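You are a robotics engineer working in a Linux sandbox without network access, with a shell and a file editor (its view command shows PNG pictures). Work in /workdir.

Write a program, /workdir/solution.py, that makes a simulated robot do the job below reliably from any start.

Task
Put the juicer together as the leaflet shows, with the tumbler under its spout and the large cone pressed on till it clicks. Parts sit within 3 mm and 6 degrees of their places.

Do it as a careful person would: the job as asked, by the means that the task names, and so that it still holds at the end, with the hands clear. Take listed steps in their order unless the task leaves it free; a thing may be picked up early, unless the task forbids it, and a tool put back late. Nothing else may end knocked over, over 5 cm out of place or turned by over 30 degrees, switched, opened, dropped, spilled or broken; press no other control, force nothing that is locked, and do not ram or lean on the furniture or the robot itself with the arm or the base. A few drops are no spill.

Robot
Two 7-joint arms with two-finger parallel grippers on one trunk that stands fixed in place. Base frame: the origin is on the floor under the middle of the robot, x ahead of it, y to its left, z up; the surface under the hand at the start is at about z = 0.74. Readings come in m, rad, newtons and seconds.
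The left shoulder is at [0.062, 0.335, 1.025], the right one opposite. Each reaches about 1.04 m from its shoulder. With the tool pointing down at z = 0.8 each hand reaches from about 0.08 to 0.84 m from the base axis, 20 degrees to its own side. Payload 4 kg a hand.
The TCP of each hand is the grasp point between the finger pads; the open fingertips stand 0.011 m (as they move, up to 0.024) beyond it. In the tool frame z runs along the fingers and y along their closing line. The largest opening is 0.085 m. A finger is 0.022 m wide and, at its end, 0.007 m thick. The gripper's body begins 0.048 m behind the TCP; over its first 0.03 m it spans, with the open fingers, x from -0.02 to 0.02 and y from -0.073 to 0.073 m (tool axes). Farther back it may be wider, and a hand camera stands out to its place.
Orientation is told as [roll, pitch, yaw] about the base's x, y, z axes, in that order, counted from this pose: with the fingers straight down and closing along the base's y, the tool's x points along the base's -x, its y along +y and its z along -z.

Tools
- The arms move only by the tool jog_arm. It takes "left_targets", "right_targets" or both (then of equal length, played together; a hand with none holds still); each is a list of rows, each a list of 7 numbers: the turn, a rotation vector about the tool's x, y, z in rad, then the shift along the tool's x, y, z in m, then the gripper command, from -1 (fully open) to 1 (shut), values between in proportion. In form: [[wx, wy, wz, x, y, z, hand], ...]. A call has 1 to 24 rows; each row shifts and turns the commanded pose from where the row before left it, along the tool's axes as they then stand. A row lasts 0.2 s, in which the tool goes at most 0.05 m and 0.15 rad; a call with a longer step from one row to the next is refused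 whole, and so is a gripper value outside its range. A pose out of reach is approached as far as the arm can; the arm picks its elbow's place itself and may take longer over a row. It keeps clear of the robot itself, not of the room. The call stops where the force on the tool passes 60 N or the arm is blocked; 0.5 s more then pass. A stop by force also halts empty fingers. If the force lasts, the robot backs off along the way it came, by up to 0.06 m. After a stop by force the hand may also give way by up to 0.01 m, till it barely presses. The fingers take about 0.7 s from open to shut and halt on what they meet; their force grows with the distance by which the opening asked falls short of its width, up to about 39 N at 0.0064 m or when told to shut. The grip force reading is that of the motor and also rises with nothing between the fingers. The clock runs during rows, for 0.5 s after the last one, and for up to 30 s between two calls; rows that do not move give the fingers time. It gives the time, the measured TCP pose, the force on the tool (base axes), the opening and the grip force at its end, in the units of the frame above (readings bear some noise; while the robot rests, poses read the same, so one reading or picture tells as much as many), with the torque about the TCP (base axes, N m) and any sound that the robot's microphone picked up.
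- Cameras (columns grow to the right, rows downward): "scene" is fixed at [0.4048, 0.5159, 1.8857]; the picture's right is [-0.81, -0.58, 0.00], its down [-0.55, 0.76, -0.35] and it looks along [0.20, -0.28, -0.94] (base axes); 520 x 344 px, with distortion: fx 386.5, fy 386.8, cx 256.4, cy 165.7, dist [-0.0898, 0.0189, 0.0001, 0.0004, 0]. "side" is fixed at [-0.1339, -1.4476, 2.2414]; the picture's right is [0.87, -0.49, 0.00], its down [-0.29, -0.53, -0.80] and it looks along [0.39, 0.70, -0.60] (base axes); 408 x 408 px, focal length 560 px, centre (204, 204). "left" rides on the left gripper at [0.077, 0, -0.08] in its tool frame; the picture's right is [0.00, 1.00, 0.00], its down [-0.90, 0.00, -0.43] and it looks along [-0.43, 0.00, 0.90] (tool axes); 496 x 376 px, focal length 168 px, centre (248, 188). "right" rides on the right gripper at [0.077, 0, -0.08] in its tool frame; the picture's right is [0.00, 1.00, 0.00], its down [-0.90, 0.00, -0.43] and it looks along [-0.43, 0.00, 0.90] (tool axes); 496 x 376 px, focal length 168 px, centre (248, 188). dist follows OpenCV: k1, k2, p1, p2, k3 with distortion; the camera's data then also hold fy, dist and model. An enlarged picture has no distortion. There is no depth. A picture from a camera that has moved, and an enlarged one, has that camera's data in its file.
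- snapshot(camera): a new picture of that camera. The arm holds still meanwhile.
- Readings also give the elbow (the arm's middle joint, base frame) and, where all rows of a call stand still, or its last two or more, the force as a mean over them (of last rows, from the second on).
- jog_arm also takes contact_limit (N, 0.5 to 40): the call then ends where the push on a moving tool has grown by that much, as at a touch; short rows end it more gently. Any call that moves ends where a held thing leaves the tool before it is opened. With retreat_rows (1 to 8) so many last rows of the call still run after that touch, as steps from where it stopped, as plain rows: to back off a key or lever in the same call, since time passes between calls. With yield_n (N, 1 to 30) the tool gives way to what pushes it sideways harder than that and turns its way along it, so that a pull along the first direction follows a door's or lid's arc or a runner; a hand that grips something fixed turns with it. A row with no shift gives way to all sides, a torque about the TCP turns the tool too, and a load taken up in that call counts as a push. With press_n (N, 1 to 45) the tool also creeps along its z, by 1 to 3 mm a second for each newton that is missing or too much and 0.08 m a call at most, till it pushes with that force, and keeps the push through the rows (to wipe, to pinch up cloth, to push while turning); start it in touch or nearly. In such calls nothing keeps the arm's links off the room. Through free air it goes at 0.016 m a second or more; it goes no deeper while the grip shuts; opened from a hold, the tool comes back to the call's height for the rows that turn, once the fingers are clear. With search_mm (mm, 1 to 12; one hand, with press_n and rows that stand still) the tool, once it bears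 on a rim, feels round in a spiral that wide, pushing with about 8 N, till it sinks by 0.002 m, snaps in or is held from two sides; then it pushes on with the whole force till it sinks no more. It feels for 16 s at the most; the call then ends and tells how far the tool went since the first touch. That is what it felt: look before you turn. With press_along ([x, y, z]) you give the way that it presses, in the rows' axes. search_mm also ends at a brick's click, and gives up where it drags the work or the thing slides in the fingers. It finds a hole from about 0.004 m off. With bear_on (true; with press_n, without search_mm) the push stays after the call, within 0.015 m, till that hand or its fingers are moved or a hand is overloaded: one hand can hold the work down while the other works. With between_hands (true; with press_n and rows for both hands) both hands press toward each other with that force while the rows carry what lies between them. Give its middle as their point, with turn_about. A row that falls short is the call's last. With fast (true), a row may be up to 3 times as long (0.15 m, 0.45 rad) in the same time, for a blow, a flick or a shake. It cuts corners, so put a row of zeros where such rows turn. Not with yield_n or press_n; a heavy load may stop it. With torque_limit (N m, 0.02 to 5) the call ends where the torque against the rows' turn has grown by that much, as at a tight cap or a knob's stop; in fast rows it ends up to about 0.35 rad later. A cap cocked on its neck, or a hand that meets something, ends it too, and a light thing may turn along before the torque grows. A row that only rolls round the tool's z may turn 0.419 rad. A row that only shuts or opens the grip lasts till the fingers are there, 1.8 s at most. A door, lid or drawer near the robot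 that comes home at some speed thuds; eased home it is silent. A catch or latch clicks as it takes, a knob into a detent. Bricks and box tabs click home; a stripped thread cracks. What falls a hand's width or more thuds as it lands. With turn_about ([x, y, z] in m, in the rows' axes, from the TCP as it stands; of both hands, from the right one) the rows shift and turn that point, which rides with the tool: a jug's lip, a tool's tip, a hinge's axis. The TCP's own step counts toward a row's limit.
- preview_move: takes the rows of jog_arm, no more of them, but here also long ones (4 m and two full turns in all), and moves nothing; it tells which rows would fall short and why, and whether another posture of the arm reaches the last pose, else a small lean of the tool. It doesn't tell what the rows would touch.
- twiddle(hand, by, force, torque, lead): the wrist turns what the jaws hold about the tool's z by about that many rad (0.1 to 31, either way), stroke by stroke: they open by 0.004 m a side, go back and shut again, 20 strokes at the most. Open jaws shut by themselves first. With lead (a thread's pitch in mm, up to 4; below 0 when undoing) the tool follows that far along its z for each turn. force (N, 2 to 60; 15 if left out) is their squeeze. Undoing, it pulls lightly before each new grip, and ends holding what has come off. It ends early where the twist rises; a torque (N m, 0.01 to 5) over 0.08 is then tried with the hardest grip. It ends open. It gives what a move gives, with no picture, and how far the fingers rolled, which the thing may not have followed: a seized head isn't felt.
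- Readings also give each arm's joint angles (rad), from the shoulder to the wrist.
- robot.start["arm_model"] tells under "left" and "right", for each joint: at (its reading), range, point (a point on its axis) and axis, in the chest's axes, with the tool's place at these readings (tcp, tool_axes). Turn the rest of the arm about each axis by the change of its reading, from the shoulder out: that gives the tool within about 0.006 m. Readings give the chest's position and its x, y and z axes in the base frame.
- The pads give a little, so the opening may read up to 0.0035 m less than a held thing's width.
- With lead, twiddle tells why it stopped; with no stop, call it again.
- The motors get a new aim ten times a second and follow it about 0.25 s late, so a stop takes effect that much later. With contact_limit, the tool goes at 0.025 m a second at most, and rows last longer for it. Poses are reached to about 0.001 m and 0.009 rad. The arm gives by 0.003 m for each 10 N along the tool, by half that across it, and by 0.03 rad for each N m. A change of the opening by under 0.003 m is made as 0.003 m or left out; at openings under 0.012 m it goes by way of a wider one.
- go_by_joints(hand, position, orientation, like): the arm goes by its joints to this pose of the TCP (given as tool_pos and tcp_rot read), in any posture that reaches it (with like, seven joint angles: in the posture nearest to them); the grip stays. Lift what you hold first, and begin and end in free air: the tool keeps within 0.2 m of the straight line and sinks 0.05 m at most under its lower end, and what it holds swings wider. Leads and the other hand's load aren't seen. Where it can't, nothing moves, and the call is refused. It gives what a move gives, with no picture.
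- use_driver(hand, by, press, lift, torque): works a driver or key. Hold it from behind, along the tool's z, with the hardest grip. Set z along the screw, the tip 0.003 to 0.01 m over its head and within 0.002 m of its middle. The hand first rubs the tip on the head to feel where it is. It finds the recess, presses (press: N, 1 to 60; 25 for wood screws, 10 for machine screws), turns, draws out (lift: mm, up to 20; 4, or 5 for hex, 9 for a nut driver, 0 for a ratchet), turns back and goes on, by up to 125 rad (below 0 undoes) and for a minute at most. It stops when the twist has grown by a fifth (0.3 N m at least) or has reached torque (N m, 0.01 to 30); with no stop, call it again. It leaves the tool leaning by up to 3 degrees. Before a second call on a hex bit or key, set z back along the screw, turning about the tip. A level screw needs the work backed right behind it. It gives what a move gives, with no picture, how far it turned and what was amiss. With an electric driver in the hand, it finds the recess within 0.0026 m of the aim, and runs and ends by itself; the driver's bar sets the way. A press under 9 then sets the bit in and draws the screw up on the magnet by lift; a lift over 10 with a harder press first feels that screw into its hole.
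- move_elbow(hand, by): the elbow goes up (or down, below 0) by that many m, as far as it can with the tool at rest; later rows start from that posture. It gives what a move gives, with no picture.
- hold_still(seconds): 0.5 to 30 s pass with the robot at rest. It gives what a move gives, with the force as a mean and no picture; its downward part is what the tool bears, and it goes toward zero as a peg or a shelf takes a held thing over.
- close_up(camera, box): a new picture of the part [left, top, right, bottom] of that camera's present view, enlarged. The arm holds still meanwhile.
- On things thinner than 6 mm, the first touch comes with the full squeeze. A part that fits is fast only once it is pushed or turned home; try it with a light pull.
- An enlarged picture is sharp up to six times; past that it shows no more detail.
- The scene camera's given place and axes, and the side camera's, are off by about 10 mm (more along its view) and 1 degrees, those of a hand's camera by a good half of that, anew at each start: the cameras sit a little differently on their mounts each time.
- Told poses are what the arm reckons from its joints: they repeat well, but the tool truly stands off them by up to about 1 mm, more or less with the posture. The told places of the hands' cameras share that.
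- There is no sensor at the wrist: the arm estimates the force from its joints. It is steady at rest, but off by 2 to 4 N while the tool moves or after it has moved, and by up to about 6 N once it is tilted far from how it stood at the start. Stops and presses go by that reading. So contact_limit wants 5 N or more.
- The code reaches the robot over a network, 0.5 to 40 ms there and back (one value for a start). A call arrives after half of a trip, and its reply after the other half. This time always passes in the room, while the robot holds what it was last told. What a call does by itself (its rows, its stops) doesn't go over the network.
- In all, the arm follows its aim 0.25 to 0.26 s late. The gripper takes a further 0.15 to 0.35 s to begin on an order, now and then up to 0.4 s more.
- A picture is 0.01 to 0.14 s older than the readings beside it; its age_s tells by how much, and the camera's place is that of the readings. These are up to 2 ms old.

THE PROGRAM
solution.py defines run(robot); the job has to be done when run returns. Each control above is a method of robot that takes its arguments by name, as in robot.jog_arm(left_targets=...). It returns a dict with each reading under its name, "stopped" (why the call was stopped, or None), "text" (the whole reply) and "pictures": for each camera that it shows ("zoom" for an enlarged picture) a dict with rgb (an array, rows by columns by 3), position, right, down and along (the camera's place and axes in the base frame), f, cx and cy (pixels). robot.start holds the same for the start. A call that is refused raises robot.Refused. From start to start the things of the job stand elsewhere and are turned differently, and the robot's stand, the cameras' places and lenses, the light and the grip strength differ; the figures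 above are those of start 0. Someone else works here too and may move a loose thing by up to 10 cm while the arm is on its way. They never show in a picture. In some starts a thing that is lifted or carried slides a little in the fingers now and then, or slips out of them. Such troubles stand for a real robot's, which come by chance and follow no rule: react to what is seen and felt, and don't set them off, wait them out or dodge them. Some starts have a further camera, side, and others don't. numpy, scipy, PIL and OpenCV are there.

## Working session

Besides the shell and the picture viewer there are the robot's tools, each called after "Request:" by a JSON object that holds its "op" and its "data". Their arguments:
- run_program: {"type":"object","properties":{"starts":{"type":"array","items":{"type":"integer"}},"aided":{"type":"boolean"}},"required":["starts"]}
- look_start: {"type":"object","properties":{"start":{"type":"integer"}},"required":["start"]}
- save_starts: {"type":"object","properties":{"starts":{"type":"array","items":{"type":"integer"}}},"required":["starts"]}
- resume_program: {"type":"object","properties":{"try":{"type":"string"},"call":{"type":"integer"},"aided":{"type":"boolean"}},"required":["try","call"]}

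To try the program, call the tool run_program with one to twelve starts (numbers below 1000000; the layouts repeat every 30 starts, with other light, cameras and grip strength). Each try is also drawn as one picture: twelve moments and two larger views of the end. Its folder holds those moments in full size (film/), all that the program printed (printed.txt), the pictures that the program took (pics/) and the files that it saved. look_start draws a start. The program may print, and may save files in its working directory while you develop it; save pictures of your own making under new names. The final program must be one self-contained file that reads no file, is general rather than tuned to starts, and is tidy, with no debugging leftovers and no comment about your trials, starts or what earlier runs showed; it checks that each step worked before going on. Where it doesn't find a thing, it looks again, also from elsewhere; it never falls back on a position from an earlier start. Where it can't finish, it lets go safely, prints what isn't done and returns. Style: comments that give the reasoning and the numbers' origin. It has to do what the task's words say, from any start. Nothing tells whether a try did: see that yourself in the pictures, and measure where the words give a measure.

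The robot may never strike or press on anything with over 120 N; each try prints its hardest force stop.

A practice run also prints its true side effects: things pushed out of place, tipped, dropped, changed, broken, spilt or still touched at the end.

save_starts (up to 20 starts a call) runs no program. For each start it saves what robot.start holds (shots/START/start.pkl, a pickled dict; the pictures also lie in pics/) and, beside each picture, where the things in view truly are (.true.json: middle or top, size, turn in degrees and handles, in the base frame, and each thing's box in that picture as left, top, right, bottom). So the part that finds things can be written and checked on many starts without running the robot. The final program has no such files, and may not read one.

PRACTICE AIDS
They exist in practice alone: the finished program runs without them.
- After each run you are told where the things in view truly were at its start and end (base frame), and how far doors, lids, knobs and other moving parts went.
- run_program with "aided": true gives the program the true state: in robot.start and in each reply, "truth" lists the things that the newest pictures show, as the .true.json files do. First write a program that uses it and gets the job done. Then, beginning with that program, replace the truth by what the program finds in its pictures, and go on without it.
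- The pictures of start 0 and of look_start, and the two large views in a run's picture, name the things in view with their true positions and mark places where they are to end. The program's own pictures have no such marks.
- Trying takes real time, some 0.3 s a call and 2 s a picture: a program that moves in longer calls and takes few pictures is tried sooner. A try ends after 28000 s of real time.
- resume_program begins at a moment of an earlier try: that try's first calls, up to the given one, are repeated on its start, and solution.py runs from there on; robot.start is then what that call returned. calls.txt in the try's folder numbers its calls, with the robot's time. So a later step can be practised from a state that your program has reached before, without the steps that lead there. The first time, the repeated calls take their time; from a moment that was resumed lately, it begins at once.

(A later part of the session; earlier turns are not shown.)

```bash
cd /workdir && cat src/s1_geom.py src/s4_plan.py
```

```text
"""Assemble the citrus juicer in the order of its leaflet.

The drip block and the tumbler go on the base's nose; then shaft, bowl, strainer, small cone, large cone (pressed
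till it clicks) and cover go on its axis. Each part is found by fitting its known shape to the edges in pictures
from the hand cameras, which are first calibrated on the fingers; the fixed cameras are too coarse for 3 mm.
A step counts as done only when a new picture shows the part on its seat. Whatever goes wrong on the way, the
answer is the same: get the hand clear, look for the part again, and plan afresh from where it is.

Lengths are in m and angles in rad unless it says otherwise.
"""
from collections import namedtuple
from contextlib import suppress
from dataclasses import dataclass, replace
from functools import cached_property
from itertools import islice, product

import cv2
import numpy as np

TABLE = 0.74
WORKTOP = np.array([0.62, 0.08, TABLE])     # middle of the area that the two hands serve
INNER = (0.2, 0.4)                          # half the size of its part that is clear of edges, leaflet and crockery
SKIM = 0.008                                # a part carried this low over the table lands upright if it slips
TOPPLED = 0.8                               # tilt from which a part counts as lying
UP = np.array([0.0, 0.0, 1.0])
DOWNWARD = np.diag([-1.0, 1.0, -1.0])   # the tool's axes at roll = pitch = yaw = 0


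class Trouble(Exception):
    """A step did not go as planned. The caller may look again and retry."""


class BadSeat(Trouble):
    """What a part was to go on is not as it should be."""


class DeadEnd(Trouble):
    """All that could be tried for a step was tried."""


# ---------------------------------------------------------------- frames (4 x 4 matrices)

def rot(vector):
    return cv2.Rodrigues(np.asarray(vector, float))[0]


def rotvec(matrix):
    """Rotation vector of a matrix; exact for tiny angles too, which OpenCV rounds to zero."""
    skew = np.array([matrix[2, 1] - matrix[1, 2], matrix[0, 2] - matrix[2, 0], matrix[1, 0] - matrix[0, 1]]) / 2
    sine, cosine = np.linalg.norm(skew), (np.trace(matrix) - 1) / 2
    if cosine < -0.99:
        return cv2.Rodrigues(np.ascontiguousarray(matrix))[0].ravel()
    return skew * np.arctan2(sine, cosine) / max(sine, 1e-12)


def frame(position=(0, 0, 0), axes=np.eye(3)):
    result = np.eye(4)
    result[:3, :3], result[:3, 3] = axes, position
    return result


def upright(x, y, z=TABLE, yaw=0.0):
    return frame((x, y, z), rot(UP * yaw))


def spin(angle):
    return upright(0, 0, 0, angle)


def shifted(pose, vector):
    return frame(vector) @ pose


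def raised(pose, height):
    return shifted(pose, UP * height)


def inv(pose):
    return frame(-pose[:3, :3].T @ pose[:3, 3], pose[:3, :3].T)


def apply(pose, points):
    return np.asarray(points, float) @ pose[:3, :3].T + pose[:3, 3]


def tool_axes(yaw, lean):
    """Fingers leaning about their closing line; a positive lean puts the camera on the upper side."""
    return rot(UP * yaw) @ rot([0, lean, 0]) @ DOWNWARD


def wrap(angle, period=2 * np.pi):
    return (angle + period / 2) % period - period / 2


def yaw_of(pose):
    return np.arctan2(pose[1, 0] - pose[0, 1], pose[0, 0] + pose[1, 1])


def tilt_of(pose):
    return np.arccos(np.clip(pose[2, 2], -1, 1))


def apart(a, b):
    return np.linalg.norm(a[:3, 3] - b[:3, 3])


def angle_between(a, b):
    return np.linalg.norm(rotvec(a[:3, :3].T @ b[:3, :3]))


def toward(a, b, share):
    move = inv(a) @ b
    return a @ frame(share * move[:3, 3], rot(share * rotvec(move[:3, :3])))


def blend(a, b, count, turn=None):
    """Poses from a (left out) to b. Tilt and yaw change separately, the yaw by `turn` if given."""
    yaw_a, yaw_b = yaw_of(a), yaw_of(b)
    turn = wrap(yaw_b - yaw_a) if turn is None else turn
    tilt_a, tilt_b = rotvec(a[:3, :3] @ rot(-UP * yaw_a)), rotvec(b[:3, :3] @ rot(-UP * yaw_b))
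    return [frame(a[:3, 3] + s * (b[:3, 3] - a[:3, 3]),
                  rot(tilt_a + s * (tilt_b - tilt_a)) @ rot(UP * (yaw_a + s * turn)))
            for s in np.arange(1, count + 1) / count]


def ring(radius, z, count=24):
    angle = np.arange(count) * 2 * np.pi / count
    return np.column_stack([radius * np.cos(angle), radius * np.sin(angle), np.full(count, z)])


# ---------------------------------------------------------------- the parts

@dataclass(eq=False)
class Part:
    """A part's frame lies on its axis, level with its foot; x points to the base's nose when assembled."""
    name: str
    solids: list            # (x of the centre, inner radius, outer radius, top); the first one is gripped
    seat: tuple = None      # (x, z) of its foot in the base's frame when assembled
    entry: float = 0.0      # height over the seat from which it can first touch what it goes on to
    width: float = 0.0      # between the pads
    opening: float = 0.0    # of the fingers on the way to it
    tips: float = 0.0       # height of the lowest fingertip corner over the foot
    offset: float = 0.0     # of the grip from the axis, along the closing line
    faces: int = 0          # directions it can be gripped from; 0 if it is round there
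    skew: float = 0.0       # turn of the first of them from x
    fits: int = 0           # turns in which it fits its seat; 0 if any turn will do
    repeats: int = 0        # turns in which it looks the same; 0 if it does in any
    key: float = 0.0        # height over the seat up to which a wrong turn may be what stops it
    topples: tuple = ()     # tilts in degrees at which it can lie on a level top
    rights: float = 0.0     # tilt in degrees from which it safely falls back on its foot
    pose: np.ndarray = None
    lost: bool = True       # the pose, if any, is only where it was last seen
    placed: bool = False

    @property
    def radius(self):
        return max(outer for x, _, outer, _ in self.solids if x == 0)

    @property
    def height(self):
        return max(top for *_, top in self.solids)

    @property
    def length(self):
        return max(x + outer for x, _, outer, _ in self.solids)

    @property
    def middle(self):
        """Centre of a ball round the part, in the base frame."""
        return apply(self.pose, [(self.length - self.radius) / 2, 0, self.height / 2])

    @property
    def extent(self):
        """Radius of that ball, roughly."""
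        return max(self.length + self.radius, self.height) / 2

    @property
    def down(self):
        """Height left over its seat at which it counts as down, given that its hold is known to a few mm."""
        return np.clip(self.entry / 2, 0.004, 0.007)

    def hull(self):
        return np.concatenate([ring(radius, z) + [x, 0, 0] for x, _, outer, top in self.solids
                               for radius, z in ((outer / 8, 0), (outer / 2, 0), (outer, 0), (outer, top))])


def make_parts():
    """Sizes were triangulated from hand-camera pictures of the parts."""
    parts = [
        Part("base", [(0, 0, 0.012, 0.120), (0, 0, 0.071, 0.100), (0, 0.060, 0.067, 0.117),
                      (0, 0, 0.080, 0.012), (0.105, 0, 0.062, 0.012)], (0, 0), 0.0, 0.023, 0.044, 0.107),
        Part("stand", [(0, 0, 0.026, 0.018)]),
        Part("block", [(0, 0, 0.036, 0.016)], (0.110, 0.014), 0.005, 0.054, 0.072, 0.0065,
             faces=4, fits=2, repeats=2, topples=(90, 180), rights=30),
        Part("tumbler", [(0, 0, 0.027, 0.068)], (0.110, 0.030), 0.0, 0.053, 0.072, 0.042, topples=(86.6,)),
        Part("shaft", [(0, 0, 0.007, 0.066)], (0, 0.105), 0.015, 0.012, 0.026, 0.030,
             faces=6, fits=6, repeats=6, topples=(90,)),
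        # The bowl's hub is eight-sided. Gripped on its corners, the bowl would turn in the fingers unseen.
        Part("bowl", [(0, 0, 0.0165, 0.022), (0, 0.056, 0.068, 0.048), (0.085, 0, 0.018, 0.022)],
             (0, 0.105), 0.066, 0.031, 0.047, 0.0085, faces=8, skew=np.pi / 8, fits=1, repeats=1, key=0.0135),
        Part("strainer", [(0, 0.0605, 0.069, 0.040)], (0, 0.130), 0.041, 0.003, 0.022, 0.027, offset=0.0621),
        Part("small cone", [(0, 0, 0.021, 0.048)], (0, 0.136), 0.035, 0.042, 0.058, 0.002,
             fits=6, repeats=10, key=0.045, topples=(102,), rights=30),
        Part("large cone", [(0, 0, 0.029, 0.062)], (0, 0.138), 0.046, 0.058, 0.072, 0.0025,
             repeats=12, topples=(115,), rights=30),
        Part("cover", [(0, 0, 0.012, 0.080), (0, 0, 0.068, 0.056)], (0, 0.156), 0.042, 0.023, 0.044, 0.062),
    ]
    return {part.name: part for part in parts}


def solids_of(parts):
    """Rows of (x, y, inner radius, outer radius, top) in the base frame, each filled down to the table."""
    rows = []
    for part in (part for part in parts if part.pose is not None):
        tilt = tilt_of(part.pose)
        for x, inner, outer, top in part.solids:
            for z in (0, top / 3, 2 * top / 3, top) if tilt > 0.1 else (top,):
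                centre = apply(part.pose, [x, 0, z])
                rows.append((*centre[:2], inner * np.cos(tilt), outer, centre[2] + outer * np.sin(tilt)))
    return np.array(rows).reshape(-1, 5)


def gaps(points, solids):
    """Level and upright distance from each point to each solid; both are negative inside."""
    radius = np.hypot(points[:, 0, None] - solids[:, 0], points[:, 1, None] - solids[:, 1])
    inner = np.where(solids[:, 2] > 0, solids[:, 2], -1.0)
    return np.maximum(inner - radius, radius - solids[:, 3]), points[:, 2, None] - solids[:, 4]


def clearance(points, solids):
    if not len(solids):
        return 1.0
    level, above = gaps(points, solids)
    return np.hypot(np.maximum(level, 0), np.maximum(above, 0)).min()


def rise_to_clear(points, solids, margin):
    """How far the points have to go up to pass over the table and all solids near them."""
    level, above = gaps(points, solids)
    return max(min(margin, SKIM) + TABLE - points[:, 2].min(), margin - above[level < margin].min(initial=1.0))


# ---------------------------------------------------------------- choosing hand, grip and lean

SLACK = 0.007       # by which the fingers open to let go
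HOVER = 0.015       # of a part over what it goes on to, before it is lowered
MAX_LEAN = 1.15     # any flatter, and the wrist would be on the table
PAD = 0.009         # from the fingertip back to the point of the pad that bears on a part


def grasp_frame(part, yaw, lean, side):
    """The tool in the part's frame."""
    axes = tool_axes(yaw, lean)
    height = part.tips + 0.011 * abs(np.sin(lean)) + PAD * np.cos(lean)
    return frame(UP * max(height, part.tips + PAD) - axes @ [0, side * part.offset, fingertip(part.width) - PAD], axes)


def grasps_for(part, pose):
    """All grips on the part as it lies. The hand may lean against its axis by as much more as it is tilted."""
    tilt, count = tilt_of(pose), part.faces or 24
    yaws = part.skew + np.arange(count) * 2 * np.pi / count
    if TOPPLED < tilt < np.pi - TOPPLED:    # its x axis is level then, and the fingers have to close nearly along it
        yaws = np.radians([side + turn for side in (-90, 90) for turn in ((0,) if part.faces else range(-40, 41, 10))])
    leans = [lean for lean in np.radians(np.arange(-180, 181, 5)) if abs(lean) < MAX_LEAN + tilt]
    tools = pose @ np.array([grasp_frame(part, yaw, lean, side) for yaw in yaws for lean in leans
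                             for side in ((-1, 1) if part.offset else (0,))])
    # The fingertips, whose corners are bevelled by 5 mm, must stay above what the part rests on, and still cover it.
    corners = [(i * (0.006 + bevel), j * (part.opening / 2 + 0.007), fingertip(part.width) - bevel, 1)
               for bevel in (0, 0.005) for i in (-1, 1) for j in (-1, 1)]
    rises = np.maximum(0, SHAPES[part.name].lowest(pose) - (tools[:, 2] @ np.transpose(corners)).min(1))
    return np.array([inv(pose) @ raised(tool, rise) for tool, rise in zip(tools, rises) if rise < PAD + 0.002])


def backed(pose, distance):
    return pose @ frame((0, 0, -distance))


def standoff(part):
    """How far the hand stands back from its grip to be clear of the part."""
    return part.height - part.tips + 0.035


@dataclass
class Plan:
    cost: float
    side: str
    part: Part
    grasp: np.ndarray       # the tool in the part's frame
    goal: np.ndarray        # the part where it is set down
    seat: np.ndarray = None     # the same in the base's frame, if it is on the juicer
    shove: bool = False         # the shut fingers push it there


def room(part, grasp, pose, solids, opening):
    """Least clearance of the hand, at its grip on the part and on its way there along the fingers."""
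    own = solids_of([Part("", part.solids[1:], pose=np.eye(4))])
    outline = hand_outline(opening)
    points = np.concatenate([apply(backed(grasp, back), outline) for back in np.linspace(0, standoff(part), 5)])
    body = apply(pose @ grasp, outline[outline[:, 2] < -0.04])
    return min(clearance(apply(pose, points), solids), clearance(points, own) + 0.008, body[:, 2].min() - TABLE - 0.01)


def tightness(space):
    """Price of a clearance. Two millimetres are needed for the errors of sight and reach."""
    return 2 * max(0, 1 - space / 0.014) ** 2 if space > 0.002 else np.inf


def awkwardness(side, poses):
    """Strain of the arm, plus a price for leaning, which is higher with the camera underneath."""
    lean = np.arccos(np.clip(-poses[..., 2, 2], -1, 1))
    underneath = np.maximum(0, -poses[..., 2, 0])
    return strain(side, poses) + np.where(lean < MAX_LEAN, 2 * lean ** 2, np.inf) + 0.15 * underneath


def plan_move(part, start, goals, solids, entry=0.0, loose_turn=0.0, failed=()):
    """The easiest way to take the part from `start` to one of the `goals` in one grip, or None.

    With the fingers upright the arms reach neither the top of the juicer nor the far parts, so the hand may
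    lean. `loose_turn` keeps room for a turn at the goal that is only known once the part is in the hand.
    Grips close to the tool poses in `failed` cost extra.
    """
    grasps, goals, sides = grasps_for(part, start), np.array(goals), list(SIDE)
    taken, set_down = start @ grasps, goals[:, None] @ grasps
    costs = []
    for side in sides:
        cost = awkwardness(side, taken) + strain(side, raised(taken, 0.03)) + awkwardness(side, set_down)
        for turn in {-loose_turn, loose_turn}:
            cost += strain(side, raised((goals @ spin(turn))[:, None] @ grasps, entry + HOVER)) / (1 + (turn != 0))
        for tool in failed:
            cost += 0.5 * (np.linalg.norm(taken - tool, axis=(1, 2)) < 0.7)
        costs.append(cost + 0.1 * np.abs(posture(side, taken).roll - posture(side, set_down).roll))
    costs = np.array(costs)
    least, best, at_start = np.inf, None, {}
    for index in np.argsort(costs, axis=None):
        i, j, k = np.unravel_index(index, costs.shape)
        if costs[i, j, k] >= least:
            break
        if k not in at_start:
            at_start[k] = tightness(room(part, grasps[k], start, solids, part.opening))
        if np.isfinite(at_start[k]):
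            cost = costs[i, j, k] + at_start[k] + tightness(room(part, grasps[k], goals[j], solids, part.width + SLACK))
            if cost < least:
                least, best = cost, Plan(cost, sides[i], part, grasps[k], goals[j])
    return best


def overshot(shift):
    """A hand that pushes or drags has to go a centimetre farther than the part."""
    return shift * (1 + 0.01 / np.linalg.norm(shift))


def plan_shove(part, shift, solids, failed, riders=()):
    """The easiest way to push the part by that shift, or None. Shut fingers need little room and may lean any way."""
    way, heading = shift / np.linalg.norm(shift), np.arctan2(shift[1], shift[0])
    centre, outline, own = apply(part.pose, UP * part.height / 2), hand_outline(0), solids_of([part])
    behind = centre + (((apply(part.pose, part.hull()) - centre) @ way).min() - 0.02) * way
    plans = []
    for lean, quarter in product((np.zeros(3), *ring(0.3, 0, 8), *ring(0.6, 0, 12)), range(4)):
        tool = backed(frame(behind, rot(lean) @ tool_axes(heading + quarter * np.pi / 2, 0)), fingertip(0))
        swept = np.concatenate([apply(tool, outline) + share * overshot(shift) for share in np.linspace(0, 1, 5)])
        rise = rise_to_clear(swept, solids[solids[:, 4] < TABLE + 0.015], 0.003)    # over the table or the base's foot
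        if rise > 0.005:
            continue
        tool = raised(tool, rise)
        path = np.array([raised(tool, 0.04), tool, shifted(tool, overshot(shift))])
        upper = apply(tool, outline[outline[:, 2] < -0.02])     # only the fingertips may touch
        space = min(clearance(swept + UP * rise, solids), clearance(upper + 0.01 * way, own),
                    clearance(upper + 0.025 * way, solids_of(riders)))
        cost = lean @ lean + tightness(space) + 0.5 * sum(np.linalg.norm(tool - other) < 0.7 for other in failed)
        plans += [Plan(cost + strain(side, path).max(), side, part, inv(part.pose) @ tool,
                       shifted(part.pose, overshot(shift)), shove=True) for side in SIDE]
    return min((plan for plan in plans if np.isfinite(plan.cost)), key=lambda plan: plan.cost, default=None)


def seats(part, base):
    """All poses in which the part sits on the juicer."""
    count = part.fits or 24
    return [base.pose @ upright(part.seat[0], 0, part.seat[1], 2 * np.pi * i / count) for i in range(count)]


def easiest(arm, poses, solids, margin=0.015):
    """Of the given tool poses, the clear one that strains the arm least; None if there is none."""
    poses, outline = np.array(poses), arm.outline()
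    costs = strain(arm.side, poses) + 0.05 * np.abs(posture(arm.side, poses).roll) + 0.002 * np.arange(len(poses))
    for i in np.argsort(costs):
        if np.isfinite(costs[i]) and rise_to_clear(apply(poses[i], outline), solids, margin) <= 0:
            return poses[i]
    return None


def viewpoints(target, direction, distance):
    """Tool poses whose camera looks at the target along the direction, rolled every way about it."""
    direction = np.asarray(direction, float) / np.linalg.norm(direction)
    axes = rot(np.cross(-UP, direction) / max(np.hypot(*direction[:2]), 1e-9) * np.arccos(-direction[2])) @ DOWNWARD
    return [frame(target - distance * direction, axes) @ spin(roll) @ inv(CAMERA)
            for roll in np.arange(24) * np.pi / 12]
```

```bash
cd /workdir && cat src/s5_job.py
```

```text
# ---------------------------------------------------------------- knowing where things are

SURE = 0.45         # support from which a fit is believed; a wrong place stays under 0.3
CLEAR = 0.72        # support from which one picture is enough
BY_SIZE = ("base", "cover", "bowl", "strainer", "tumbler", "large cone", "small cone", "stand", "block")
FLOORS = {"base": 0.105, "bowl": 0.109, "strainer": 0.134}     # of the juicer's top, with that part on
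STAND_FLOOR = 0.004
CLICK = 0.002       # by which the large cone sinks as it snaps on
AREA = (0.36, 0.60, 0)      # half the size of the worktop that is searched


class Workplace:
    """The parts as last seen, and the arms that look at them."""

    def __init__(self, robot):
        self.robot = robot
        self.arms = {side: Arm(robot, side) for side in SIDE}
        self.parts = make_parts()
        self.base, self.stand = self.parts["base"], self.parts["stand"]
        self.seen_by = None     # the arm whose camera measured the juicer last

    def group(self, part):
        """The parts that move as one with this one."""
        return [other for other in self.parts.values() if other is part or (other.placed and part is self.base)]

    def body(self, part):
        return [(SHAPES[other.name], inv(part.pose) @ other.pose) for other in self.group(part)]

    def others(self, part):
        return [other for other in self.parts.values() if not other.lost and other not in self.group(part)]

    def shapes(self, part):
        return [(SHAPES[other.name], other.pose) for other in self.others(part)]

    def solids(self, without=None):
        return solids_of(part for part in self.parts.values() if part not in self.group(without))

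    def update(self, part, pose):
        for other in self.group(part):
            if other is not part:
                other.pose = pose @ inv(part.pose) @ other.pose
        part.pose = pose

    def on_juicer(self, part):
        x, y, _ = apply(inv(self.base.pose), part.middle)
        return -0.08 < x < 0.15 and abs(y) < 0.08 and SHAPES[part.name].lowest(part.pose) > TABLE + 0.01

    def park(self, arm):
        """Out to the arm's own side, where it is in nobody's way."""
        if apart(arm.pose, arm.home) > 0.01:
            with suppress(Trouble):
                arm.travel(arm.home, self.solids(), 0.03)
            if apart(arm.pose, arm.home) > 0.01 or arm.joints[1] < 0.1 or abs(arm.joints[2]) > 0.9:
                arm.unwind()

    def go(self, arm, goal, margin=0.025):
        for other in self.arms.values():
            # The wrist flips over where a way passes through its straight position.
            if other is not arm or (not arm.load and excesses(arm.side, np.array(arm.sweep(goal)))[1:].max() > 0.5):
                self.park(other)
        arm.travel(goal, self.solids(arm.load), margin)

    def survey_poses(self, arm, x=0.56):
        """A row of poses from the arm's side to the middle, high over the tallest thing, looking down."""
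        side = SIDE[arm.side]
        return [frame((x, y * side + 0.03, 1.08), tool_axes(-side * np.pi / 2, 0.2)) for y in (0.45, 0.25, 0.05)]

    def calibrate(self, arm):
        """Find how the camera sits on its mount from where it sees the open fingers, against several backgrounds."""
        views = []
        for x in (0.56, 0.5):
            for pose in self.survey_poses(arm, x):
                self.go(arm, pose)
                views.append(View(arm.picture([110, 170, 386, 376]), np.eye(4), CAMERA))
            error, share = locate(views, [(FINGERS, np.eye(4))], np.eye(4), [0.02] * 3 + [0.03] * 3,
                                  pivot=frame((0, 0, -0.02)), size=0.03)
            if share > SURE:
                arm.mount = inv(error) @ CAMERA
                arm.grey = arm.look().table_colour()
                return
        raise Trouble(f"the {arm.side} camera does not show its fingers")

    def survey(self, arm, x=0.56):
        views = []
        for pose in self.survey_poses(arm, x)[::-1]:
            self.go(arm, pose)
            views.append(arm.look())
        return views

    def take_stock(self):
        """A first, rough place for every part. The big ones come first, since they hide the small."""
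        views = []
        for arm in self.arms.values():
            arm.unwind()
        for arm in self.arms.values():
            self.calibrate(arm)
            views += self.survey(arm)
        for part in map(self.parts.get, BY_SIZE):
            for pose in self.candidates(part, views, WORKTOP, AREA)[:1]:
                part.pose, part.lost = pose, False
        if not self.stand.lost:
            self.parts["shaft"].pose, self.parts["shaft"].lost = self.in_stand(), False

    def in_stand(self):
        """Where the shaft is kept. It is too thin to be picked out from afar."""
        return raised(self.stand.pose, STAND_FLOOR)

    def candidates(self, part, views, centre, spans, tilts=(), least=0.2):
        """Up to three likely poses of the part in a region, upright or at one of the tilts."""
        taken = solids_of(other for other in self.others(part) if other.name != "shaft") * [1, 1, 0, 1, 1]

        def allowed(pose):
            return spans[2] or gaps(apply(pose, [UP * part.height / 2]), taken)[0].min(initial=1) > 0.3 * part.radius

        standing = rests(part, [0], 12)[:6 if part.name == "block" else 1]      # the others are round enough
        found = []
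        for poses, step in ((standing, min(0.004, part.radius / 3.5)), (rests(part, tilts), 0.004)):
            found += scan(views, part, poses, centre, spans, self.shapes(part), allowed, step)
        found = leaders(found, part, 1)
        return [pose for score, pose in found[:3] if score > max(least, 0.75 * found[0][0])]

    def glance(self, arm):
        """Follow loose parts that someone has moved, so that the hands do not run into them."""
        view, shifts = arm.look(), grid([0.004, 0.004, 0], 0.002)
        for part in map(self.parts.get, BY_SIZE):
            if part.lost or part.pose[2, 3] >= TABLE + 0.001 or self.group(part) != [part] or part is arm.load:
                continue
            agreed, in_sight = agreement([view], self.body(part), part.pose, self.shapes(part), shifts)
            if in_sight.max() > 20 and agreed.max() < 0.25 * in_sight.max():
                for pose in self.candidates(part, [view], part.pose[:3, 3], (0.12, 0.12, 0), least=SURE)[:1]:
                    part.pose = pose

    def hidden(self, part, eye):
        """Share of the part's girth that other parts hide from the eye. Of a fallen one, only the core can show."""
        girth = apply(part.pose, ring(part.radius * (0.4 if tilt_of(part.pose) > TOPPLED else 1), 0.75 * part.height))
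        return np.mean(np.any([shape.hides(apply(inv(pose), girth), apply(inv(pose), eye))
                               for shape, pose in self.shapes(part)], axis=0))

    def tour(self, target, distance, arms, part=None):
        """Take a camera to places that show the target, and the part there, yielding its arm: from above first."""
        used = []
        for slant in (0, 0.25, 0.5, 0.75):
            for heading in np.radians([0, 50, -50, 100, -100, 150, -150] if slant else [0]):
                direction = rot(UP * heading) @ [np.sin(slant), 0, -np.cos(slant)]
                if (any(direction @ other > np.cos(0.45) for other in used)
                        or (part and self.hidden(part, target - distance * direction) > 0.4)):
                    continue
                poses = viewpoints(target, direction, distance) + viewpoints(target, direction, distance + 0.03)
                for arm in arms:
                    pose = easiest(arm, poses, self.solids(), 0.03)
                    if pose is not None and strain(arm.side, pose) < 0.4:
                        used.append(direction)
                        arms = sorted(arms, key=lambda other: other is not arm)
                        try:
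                            self.go(arm, pose)
                            yield arm
                        except Trouble:
                            self.park(arm)
                        break

    def fit(self, views, part, stages, pivot=None):
        """Fit the part with ever more freedom. A further change of height, tilt or turn has to be clearly better."""
        best, best_share = part.pose, -1
        for spans in stages:
            start = best if best_share > SURE else part.pose
            about = frame(apply(start, UP * part.height / 2)) if pivot is None else pivot
            pose, share = locate(views, self.body(part), start, spans, self.shapes(part), about, max(part.radius, 0.04))
            if share > best_share + 0.08 * any(spans[2:]):
                best, best_share = pose, share
            if best_share > 0.85:
                break
        return best, best_share

    def measure(self, arm, part, reach):
        """Correct the part's place by an enlarged picture from where the arm is. False if it does not show there."""
        pose, share = self.fit([arm.look_at(part, reach)], part, [flat(reach)])
        if share > SURE:
            self.update(part, pose)
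        return share > SURE

    def sight_juicer(self, arm):
        """Correct the juicer's place if enough of it shows past the hand and its load. False if it is gone."""
        view = arm.look(apply(self.base.pose, [0.03, 0, 0.1]), 0.11)
        cone, cover = self.parts["large cone"], self.parts["cover"]
        if cone.placed and not (cover.placed or cover.lost) and self.on_juicer(cover):
            # The cone shows faintly through the cover, all round the knob.
            pose, share = locate([view], alone("large cone"), cone.pose, flat(0.004), [(SHAPES["knob"], cover.pose)])
            if share > 0.08:
                self.update(self.base, shifted(self.base.pose, (pose - cone.pose)[:3, 3]))
            return True
        if agreement([view], self.body(self.base), self.base.pose, self.shapes(self.base))[1, 0] < 60:
            return True
        pose, share = self.fit([view], self.base, [flat(0.004, 0.01), flat(0.012, 0.1)])
        if share > SURE:
            self.update(self.base, pose)
        return share > 0.3

    def seen_through(self, views, part, pose):
        """Support for those edges of the juicer that the part would hide. One rim is much like another."""
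        body, shifts = self.body(self.base), grid([0.0015, 0.0015, 0], 0.0005)
        sums = np.zeros(2)
        for view in views:
            bare, covered = (agreement([view], body, self.base.pose, others, shifts)
                             for others in ([], [(SHAPES[part.name], pose)]))
            sums += (bare - covered)[:, bare[0].argmax()]
        return sums[0] / (sums[1] + 8 * len(views))

    def confirm(self, part, arms):
        """Look closely at the part's supposed place. If in doubt, try more sides and allow any height and tilt."""
        shape, views, share = SHAPES[part.name], [], 0.0
        standing = tilt_of(part.pose) < 0.01
        turn = 0.15 if part is self.base or not standing else np.pi / part.repeats if part.repeats else 0.0
        # With the turn known the shifts are swept more finely, which tells the block's grooves apart.
        stages = [flat(0.012, turn), flat(0.008)]
        for arm in self.tour(part.middle, 0.13 + part.height / 2 + part.extent / 2, arms, part):
            if not views and self.on_juicer(part):
                self.seen_by = arm if self.sight_juicer(arm) else None
            views.append(arm.look(part.middle, part.extent + 0.012))
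            if len(views) == 2 and part is not self.base:
                stages.append([0.008, 0.008, 0.01, 0.15, 0.15, min(turn, 0.1)])
            found, share = self.fit(views, part, stages)
            if part.name == "bowl":
                share = min(share, 0.15 + support(views, alone("spout"), found, [(shape, found)])[0])
            clear = share > CLEAR - 0.1 * (part is self.base)
            if (clear and standing) or (len(views) == 2 and (clear or share < 0.25)) or len(views) == 3:
                break
        if share > SURE and self.on_juicer(part):
            if part.name == "cover":    # its rim is easily taken for the strainer's, but the dark knob is unmistakable
                found, share = locate(views[:1], alone("knob"), found, flat(0.004))
            elif self.seen_through(views, part, found) > SURE:
                share = 0.0
        part.lost = share <= SURE
        if not part.lost:
            in_stand = part.name == "shaft" and apart(found, self.in_stand()) < 0.006
            self.update(part, settled(part, found, TABLE + STAND_FLOOR * in_stand))
            self.seen_by = arm if part is self.base else self.seen_by
        return not part.lost

    def look_round(self, centre, radius, arms):
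        """Views of all that is within the radius of a point, from three sides."""
        return [arm.look(centre, radius) for arm in islice(self.tour(centre, 0.15 + radius, arms), 3)]

    def searches(self, part, arms):
        """Poses to try for a missing part: near where it was, on the juicer, propped on something, anywhere."""
        propped = range(15, 121, 15) if part.topples else (10, 20, 30, 45, 60, 75)
        if part.pose is not None:
            centre, was_up = np.array([*part.middle[:2], TABLE]), part.middle[2] > TABLE + FLOORS["base"]
            for _ in range(2):      # it may be moved again between the search and the closer look
                views = self.look_round(centre, 0.2, arms)
                if part is self.base and views:
                    yield self.fit(views, part, [flat(0.11, 0.4)])[0]
                yield from self.candidates(part, views, centre, (0.2, 0.2, 0), part.topples)
            if was_up:
                floor = max(z for name, z in FLOORS.items() if self.parts[name].placed)
                top = self.base.pose[:3, 3] + UP * (floor + 0.024)
                yield from self.candidates(part, self.look_round(top, 0.11, arms), top, (0.056, 0.056, 0.024), propped)
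            if part is not self.base:
                yield from self.candidates(part, views, centre + UP * 0.008, (0.12, 0.12, 0.008), propped)
        for x in (0.56, 0.46):
            views = [view for arm in self.arms.values() for view in self.survey(arm, x)]
            yield from self.candidates(part, views, WORKTOP, AREA, part.topples)

    def examine(self, part, arm=None):
        """Make sure of the part's pose, with that arm's camera if it can. If the part is gone, search for it."""
        if part.name == "shaft" and (part.pose is None or np.isclose(part.pose[2, 3], TABLE + STAND_FLOOR)):
            self.examine(self.stand)
            part.pose, part.lost = self.in_stand(), False
        place = frame(WORKTOP) if part.pose is None else part.pose
        arms = sorted(self.arms.values(), key=lambda other: (other is not arm, apart(other.pose, place)))
        if not part.lost and self.confirm(part, arms):
            return
        last_seen = part.pose
        for pose in self.searches(part, arms):
            self.update(part, pose)
            if self.confirm(part, arms):
                return
        self.update(part, last_seen)
        raise DeadEnd(f"the {part.name} is not to be found")

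    def find_sag(self, arm):
        """An arm may misjudge its height by millimetres. The base stands on the table, and so shows by how much."""
        self.examine(self.base, arm)
        if self.seen_by is arm:
            pose, share = locate([arm.look_at(self.base, 0.012)], self.body(self.base), self.base.pose,
                                 [0.003, 0.003, 0.005, 0, 0, 0.02], self.shapes(self.base))
            if share > CLEAR:
                arm.sag = pose[2, 3] - TABLE
                arm.pose, arm.aim, self.base.pose = (raised(each, -arm.sag) for each in (arm.pose, arm.aim, pose))

    def seated(self, part):
        """The part's pose if it is exactly on its seat, turned as it is now."""
        return self.base.pose @ upright(part.seat[0], 0, part.seat[1], yaw_of(inv(self.base.pose) @ part.pose))

    def join(self, part):
        """Count the part as one with the juicer. If it is on the axis, its place weighs as much as the juicer's."""
        if not part.seat[0]:
            self.update(self.base, shifted(self.base.pose, (part.pose - self.base.pose)[:3, 3] * [0.5, 0.5, 0]))
        part.pose, part.placed = raised(self.seated(part), -CLICK * (part.name == "large cone")), True

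    def find_axis(self, arm):
        """Measure the juicer with the arm that is to work on it: the arms' reckonings differ by 1 to 2 mm."""
        self.examine(self.base, arm)
        cone = self.parts["large cone"]     # it has no play, unlike the big rims
        if cone.placed and self.measure(self.seen_by, cone, 0.003):
            self.join(cone)


def landed(part, pose):
    """Where the part comes to rest if it is let go in that pose."""
    return pose if tilt_of(pose) > TOPPLED else upright(*pose[:2, 3], SHAPES[part.name].lowest(pose), yaw_of(pose))


def settled(part, pose, floor):
    """A fitted pose, made exact where the part plainly stands or lies on a floor at that height."""
    middle, tilt, axes = apply(pose, UP * part.height / 2), tilt_of(pose), pose[:3, :3]
    resting = SHAPES[part.name].lowest(pose) < floor + 0.004
    if resting and tilt < 0.06:
        axes = rot(UP * yaw_of(pose))
    elif TOPPLED < tilt < np.pi - TOPPLED:
        axes = rot(UP * np.arctan2(pose[0, 2], -pose[1, 2])) @ rot([tilt, 0, 0])
    pose = frame(middle, axes) @ frame(-UP * part.height / 2)
    return raised(pose, floor - SHAPES[part.name].lowest(pose)) if resting else pose
```

```bash
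cd /workdir && cat src/s2_shapes.py; cat dev/sub.py dev/rep.sh dev/calls.py dev/clk2.py dev/t_route.py dev/replay.py
```

```text
# ---------------------------------------------------------------- what the parts look like

MARK = 2


class Shape:
    """A profile turned about the z axis, with upright walls and flat marks. All are given in mm.

    The profile runs from the bottom's middle round the outside to the top's middle. Each of its points is
    (radius, height, crease); a crease shows as an edge from anywhere, other edges only in outline.
    A wall is a line of (x, y, bottom, top) with its material to the left.
    """

    def __init__(self, profile=(), walls=(), marks=(), sides=48, turn=0.0):
        profile = np.reshape(profile, (-1, 3)).astype(float)
        self.profile = profile[:, :2] / 1000
        edges = []      # (from, to, normals of the two faces that meet there, crease)
        corners = [apply(spin(turn), ring(r / np.cos(np.pi / sides), z, sides)) for r, z, _ in profile]
        normals = [apply(spin(turn + np.pi / sides), ring(dz, -dr, sides)) / np.hypot(dr, dz)
                   for dr, dz, _ in np.diff(profile, axis=0)]
        for i, normal in enumerate(normals):
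            edges += [(corners[i][k - 1], corners[i][k], normals[i - 1][k - 1], normal[k - 1], profile[i, 2])
                      for k in range(sides if i else 0)]
            edges += [(corners[i][k], corners[i + 1][k], normal[k - 1], normal[k],
                       sides < 8 and abs(normal[k, 2]) < 0.9) for k in range(sides)]
        for ends in (np.array(pair, float) for line in walls for pair in zip(line, line[1:])):
            along = ends[1, :3] - ends[0, :3]
            outward = np.cross(along, UP) / np.linalg.norm(along)
            edges += [(*ends[:, :3], -UP, outward, 0), (*ends[:, [0, 1, 3]], UP, outward, 0)]
        edges += [(*np.array(pair, float), UP, UP, MARK) for line in marks for pair in zip(line, line[1:])]
        spacing, samples = profile[:, 0].max(initial=12) / 15, []
        for a, b, *faces in edges:
            count = int(np.linalg.norm(b - a) / spacing) + 1
            samples += [((a + (b - a) * (i + 0.5) / count) / 1000, (b - a) / count / 1000, *faces)
                        for i in range(count)]
        self.points, self.steps, self.left, self.right, self.kind = map(np.array, zip(*samples))

    def edges(self, eye, marks):
        """Points that show as edges from the eye, the step to the next one, and points just off the surface."""
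        line = eye - self.points
        left, right = (self.left * line).sum(1) > 0, (self.right * line).sum(1) > 0
        shown = (left != right) | (left & (self.kind == 1)) | ((self.kind == MARK) & marks)
        return self.points[shown], self.steps[shown], self.points[shown] + 0.0004 * (self.left + self.right)[shown]

    def lowest(self, pose):
        """Height of the shape's lowest point in that pose."""
        return pose[2, 3] + (self.profile @ [-np.sin(tilt_of(pose)), pose[2, 2]]).min(initial=0)

    def hides(self, points, eye):
        """Whether the line from each point to the eye meets one of the profile's cones."""
        (r, z), (dr, dz) = self.profile[:-1].T, np.diff(self.profile, axis=0).T
        start, line = points[:, None], (eye - points)[:, None]
        u, v = r * dz + dr * (start[..., 2] - z), dr * line[..., 2]
        a = dz ** 2 * (line[..., :2] ** 2).sum(-1) - v ** 2 + 1e-30
        b = dz ** 2 * (start[..., :2] * line[..., :2]).sum(-1) - u * v
        c = dz ** 2 * (start[..., :2] ** 2).sum(-1) - u ** 2
        t = (np.array([-1, 1])[:, None, None] * np.sqrt(np.maximum(b * b - a * c, 0)) - b) / a
        hit = start + np.clip(t, 0, 1)[..., None] * line
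        out, up = np.hypot(hit[..., 0], hit[..., 1]) - r, hit[..., 2] - z
        share = np.clip((out * dr + up * dz) / (dr ** 2 + dz ** 2), 0, 1)
        return ((np.hypot(out - share * dr, up - share * dz) < 1e-5) & (t > 0)).any(axis=(0, 2))


def mirrored(*lines):
    return [[(x, side * y, *z) for x, y, *z in line[::side]] for line in lines for side in (1, -1)]


def ribbed(ridge, count, underside=()):
    """A reamer on a plain skirt, from the line of (radius, height) that each of its ridges follows."""
    profile = [(0, 0, 0), *underside, (ridge[0][0], 0, 0), *((r, z, 0) for r, z in ridge), (0, ridge[-1][1], 0)]
    return Shape(profile, marks=np.stack([ring(r, z, count) for r, z in ridge], 1))


GROOVES = [[(x + dx, y, 16) for dx, y in ((-1.2, -22), (1.2, -22), (1.2, 22), (-1.2, 22), (-1.2, -22))]
           for x in np.linspace(-20, 20, 7)]
SPOUT = dict(walls=mirrored([(100, 0, 0, 3), (100, 9, 0, 3)], [(97, 10, 0, 13), (61, 10, 0, 13)]),
             marks=mirrored([(61, 7, 13), (96, 7, 13)]))
KNOB = [(10.6, 58.2, 1), (11.3, 73.4, 0), (11.9, 79, 0), (10.5, 80, 0), (0, 80, 0)]

# The numbers were fitted to calibrated hand-camera pictures of each part from many sides.
SHAPES = {
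    "base": Shape([(0, 14.5, 0), (72.1, 14.5, 1), (70.2, 60, 0), (66.8, 105.1, 1), (66.7, 116.9, 0), (61.9, 116.9, 0),
                   (60.5, 114, 0), (60.5, 105.1, 1), (11.7, 105.1, 1), (11.7, 120, 0), (0, 120, 0)],
                  mirrored([(149.8, 0, 4.5, 12.7), (149.8, 41, 4.5, 12.7)],
                           [(145, 46.2, 4.5, 12.7), (30, 77.5, 4.5, 12.7), (-30, 77.5, 4.5, 12.7)]),
                  mirrored([(61, 11.3, 105.1), (65, 11.3, 105.1)],
                           [(7.2, 0, 120), (3.6, 6.2, 120), (-3.6, 6.2, 120), (-7.2, 0, 120)])),
    "stand": Shape([(0, 0, 0), (25.9, 0, 0), (25.9, 18, 1), (7.7, 18, 1), (7.7, 4, 0), (0, 4, 0)]),
    "block": Shape([(0, 0, 0), (25.6, 0, 0), (26.9, 1.5, 0), (26.9, 14.5, 0), (25.6, 16, 0), (0, 16, 0)],
                   sides=4, turn=np.pi / 4, marks=GROOVES),
    "tumbler": Shape([(0, 0, 0), (23, 0, 0), (27, 67.5, 0), (25.3, 69, 1), (23.8, 67.9, 1), (19.8, 4, 1), (0, 4, 0)]),
    "shaft": Shape([(0, 0, 0), (4.7, 0, 1), (6, 1.3, 1), (6, 64.7, 1), (4.7, 66, 1), (0, 66, 0)], sides=6),
    "bowl": Shape([(13, 0, 0), (59, 0, 0), (60.3, 14, 0), (68, 48, 1), (64.7, 48, 1), (56.7, 4.4, 1),
                   (16.6, 4, 0), (16.5, 22, 1), (13, 22, 1), (13, 0, 0)], **SPOUT),
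    "strainer": Shape([(8.8, 0, 0), (56, 0, 0), (61, 22, 0), (68.5, 22, 0), (69, 26, 1), (64, 26, 0), (63.9, 40, 1),
                       (60.7, 40, 1), (53.4, 4, 1), (8.8, 4, 1), (8.8, 0, 0)]),
    "small cone": ribbed([(21, 12), (17.9, 26.4), (10.7, 40.8), (3.6, 48)], 10),
    "large cone": ribbed([(29, 12), (25.7, 28.5), (16.9, 45.3), (3.4, 62)], 12, underside=[(22, 0, 1)]),
    "cover": Shape([(0, 0, 0), (67.5, 0, 0), (68, 39.4, 0), (62, 54.1, 0), *KNOB]),
    "knob": Shape([(0, 58.2, 0), *KNOB]),
    "spout": Shape(**SPOUT),
}

# A ring (radius, height) on each part, and its colour there against the grey table: the logarithms of
# brightness, red over green and green over blue, each as (middle, spread) over many lights and cameras.
COLOURS = {
    "base": (0.063, 0.116, [(-0.8, 0.5), (0.05, 0.2), (0.0, 0.2)]),
    "stand": (0.018, 0.018, [(0.3, 0.3), (0.08, 0.15), (0.25, 0.13)]),
    "block": (0.012, 0.012, [(-0.5, 0.4), (0.0, 0.12), (-0.04, 0.12)]),
    "tumbler": (0.014, 0.040, [(-0.6, 1.2), (0.5, 0.32), (1.5, 0.95)]),
    "shaft": (0.002, 0.033, [(0.0, 2.0), (0.0, 0.4), (0.0, 0.4)]),
    "bowl": (0.040, 0.010, [(0.2, 0.3), (0.0, 0.15), (0.05, 0.15)]),
    "strainer": (0.022, 0.003, [(0.0, 0.6), (0.07, 0.2), (0.05, 0.2)]),
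    "small cone": (0.007, 0.020, [(-0.25, 0.7), (0.12, 0.18), (1.4, 0.55)]),
    "large cone": (0.010, 0.025, [(-0.5, 0.6), (0.68, 0.25), (1.15, 0.55)]),
    "cover": (0.005, 0.072, [(-1.05, 0.5), (0.05, 0.2), (0.0, 0.2)]),
}

# The open fingers' pads, the ribs on their sides and the front of the palm, in the tool frame.
FINGERS = Shape(marks=mirrored(
    [(-10.92, 42.62, -24.28), (-11.11, 42.62, 5.12)], [(-6.13, 42.62, 11.15), (5.67, 42.62, 11.23)],
    [(10.92, 44.21, -24.14), (10.72, 44.21, 6.26)], [(10.92, 49.3, -24.14), (10.77, 49.3, -0.74)],
    [(9.34, 43.6, 9.89), (9.34, 48.5, 9.89)], [(10.93, 45, -26.18), (10.93, 48.5, -26.18)],
    [(9.67, 9, -48), (9.67, 14.5, -48)], [(9.68, 1.5, -49.74), (9.67, 7, -48.26)],
    [(9.68, 15.53, -48.75), (9.69, 15.53, -50.95)]))
def sub(f,a,b,n=1):
    f='/workdir/'+f
    s=open(f).read(); assert a in s,(f,a); open(f,'w').write(s.replace(a,b,n))
#!/bin/bash
cd /workdir
for r in runs/$1_*; do echo -n "${r#*start}: "; tail -1 $r/trace.txt | sed 's/  */ /g' | tr '\n' ' '; awk '/find_sag/&&NF==5{printf "%s ",$5} /attend ========/{n=$5 $6} /misfit/&&$4<9{printf "%s %s|",substr(n,1,2),$4}' $r/trace.txt; echo; grep -E "TROUBLE|STOP" $r/trace.txt | grep -v "held thing" | sed 's/  */ /g' | cut -c1-110; done
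exec(open('dev/env.py').read())
L=load(sys.argv[1])
for e in L[int(sys.argv[2]):int(sys.argv[3])+1]:
    kw=e['kw']; s=next((k[:-8] for k in kw if k.endswith('_targets')),kw.get('hand'))
    if not s: print(e['n'],e['call'],e['tag'][-50:]); continue
    rows=np.array(kw.get(s+'_targets',[[0]*7]))
    print(e['n'],e['t'],e['call'][:3],s[0],len(rows),'sum',rows[:,3:6].sum(0)*1e3,np.degrees(rows[:,:3].sum(0)),'pos',np.array(e[s+'_tool_pos'])*1e3,'rot',np.degrees(e[s+'_tcp_rot']),'F',np.array(e[s+'_wrist_force']),'gap',e[s+'_finger_gap'],{k:v for k,v in kw.items() if 'targ' not in k and k!='press_along'},(e['stopped'] or '')[:70],e.get('heard') or '', np.round(e[s+'_joint angles'],1) if len(sys.argv)>4 else '')
exec(open('dev/env.py').read())
R=[]
for run in [r for r in RUNS if r>=sys.argv[1] and os.path.exists(f'runs/{r}/log.pkl')]:
    L=load(run); E=[e for e in L if 'click' in e['tag'] and e['call']=='jog_arm']
    if not E: continue
    E=[e for i,e in enumerate(E) if e['n']-E[0]['n']<=i+3]
    try: k=next(i for i,e in enumerate(E) if 'contact_limit' in e['kw'])
    except StopIteration: continue
    s=next(x for x in E[k]['kw'] if 'targ' in x)[:-8]
    f0=E[k-1][s+'_wrist_force'][2]; T=toolpose(E[k],s)
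    j=next((i for i,e in enumerate(E) if e.get('heard')),None)
    F=max(e[s+'_wrist_force'][2]-f0 for e in E[k:(j or 99)+1])
    R.append((round(np.degrees(np.arccos(-T[2,2]))/5)*5,round(F),None if j is None else j-k,any('blocked' in str(e['stopped']) for e in E),run))
for lean in range(0,35,5):
    print(lean,' '.join(f'{f}/{n}'+'B'*b for l,f,n,b,r in sorted(R,key=lambda r:r[1]) if l==lean))
exec(open('dev/replay.py').read())
if len(sys.argv)>2: exec(open(f'dev/src_{sys.argv[2]}/s3_arm.py').read())
def signed(points,solids):
    level,above=gaps(points,solids)
    return np.where((level<0)&(above<0),np.maximum(level,above),np.hypot(np.maximum(level,0),np.maximum(above,0))).min()
for run in [r for r in RUNS if re.search(sys.argv[1],r)]:
    R=Rep(run); out=[]
    C=[e for e in R.L if e['call']=='close_up' and 'check_hold' in e['tag']]
    for e,f in zip(C,C[1:]):
        if 'seat' in e['tag'] or 'set_down' in e['tag'] or 'seat' not in f['tag'] or f['n']-e['n']>6: continue
        name=e['tag'].split(':')[-1]; J=R.job(e['n'],name); s=e['kw']['camera']; arm=J.arms[s]; arm.read(e['state']); arm.aim=arm.pose
        arm.load=J.parts[name]; arm.hold=inv(arm.pose)@arm.load.pose; arm.opening=0
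        goal=toolpose(f['state'],s); S=J.solids(arm.load); t0=time.time()
        path=arm.route(goal,S,HOVER if arm.load.seat[0] else .02); dt=time.time()-t0
        rows=[arm.aim]+spaced([arm.aim]+path+[goal],.02)+[goal]*2
        fine=[toward(a,b,k/4) for a,b in zip(rows,rows[1:]) for k in range(4)]
        p=fine[0]; O=arm.outline(); c=[]
        for q in fine:
            p=toward(p,q,1-np.exp(-.05/.2)); c.append(signed(apply(p,O),S))
        ln=sum(apart(a,b) for a,b in zip(rows,rows[1:]))
        out.append(f'{name[:2]} {min(c)*1e3:.0f}@{np.argmin(c)/len(c):.1f}/{ln*100:.0f}cm/{dt:.1f}s')
    print(run[-8:],' '.join(out),flush=True)
# helpers to rebuild a Job from a logged call
exec(open('dev/env.py').read())
import types
for _f in ('s5_job','s6_job'): exec(compile(open(f'src/{_f}.py').read(),_f,'exec'))
class Rep:
    def __init__(s,run):
        s.run=run; s.L=load(run); s.G={e['kw']['camera']:bview(run,e).table_colour() for e in s.L if e['call']=='close_up' and 'calibrate' in e['tag'] and e['kw']['box'][0]<5}
    def views(s,a,b,pat=''):
        vs=[bview(s.run,e) for e in s.L[a:b+1] if e['call']=='close_up' and re.search(pat,e['tag'])]
        for v in vs: v.grey=s.G[v.side]
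        return vs
    def job(s,n,current):
        e=next(e for e in s.L[n:] if 'belief' in e); J=Job(types.SimpleNamespace(start=s.L[0]))
        for m,p in e['belief'].items(): J.parts[m].pose=p; J.parts[m].lost=p is None; J.parts[m].placed=m in ('base',*STEPS[:STEPS.index(current)])
        return J
    def true(s,n,name):
        return next(t for e in s.L[n:] for t in e.get('truth') or [] if e['pics'] and NAMES.get(t['name'])==name)
```

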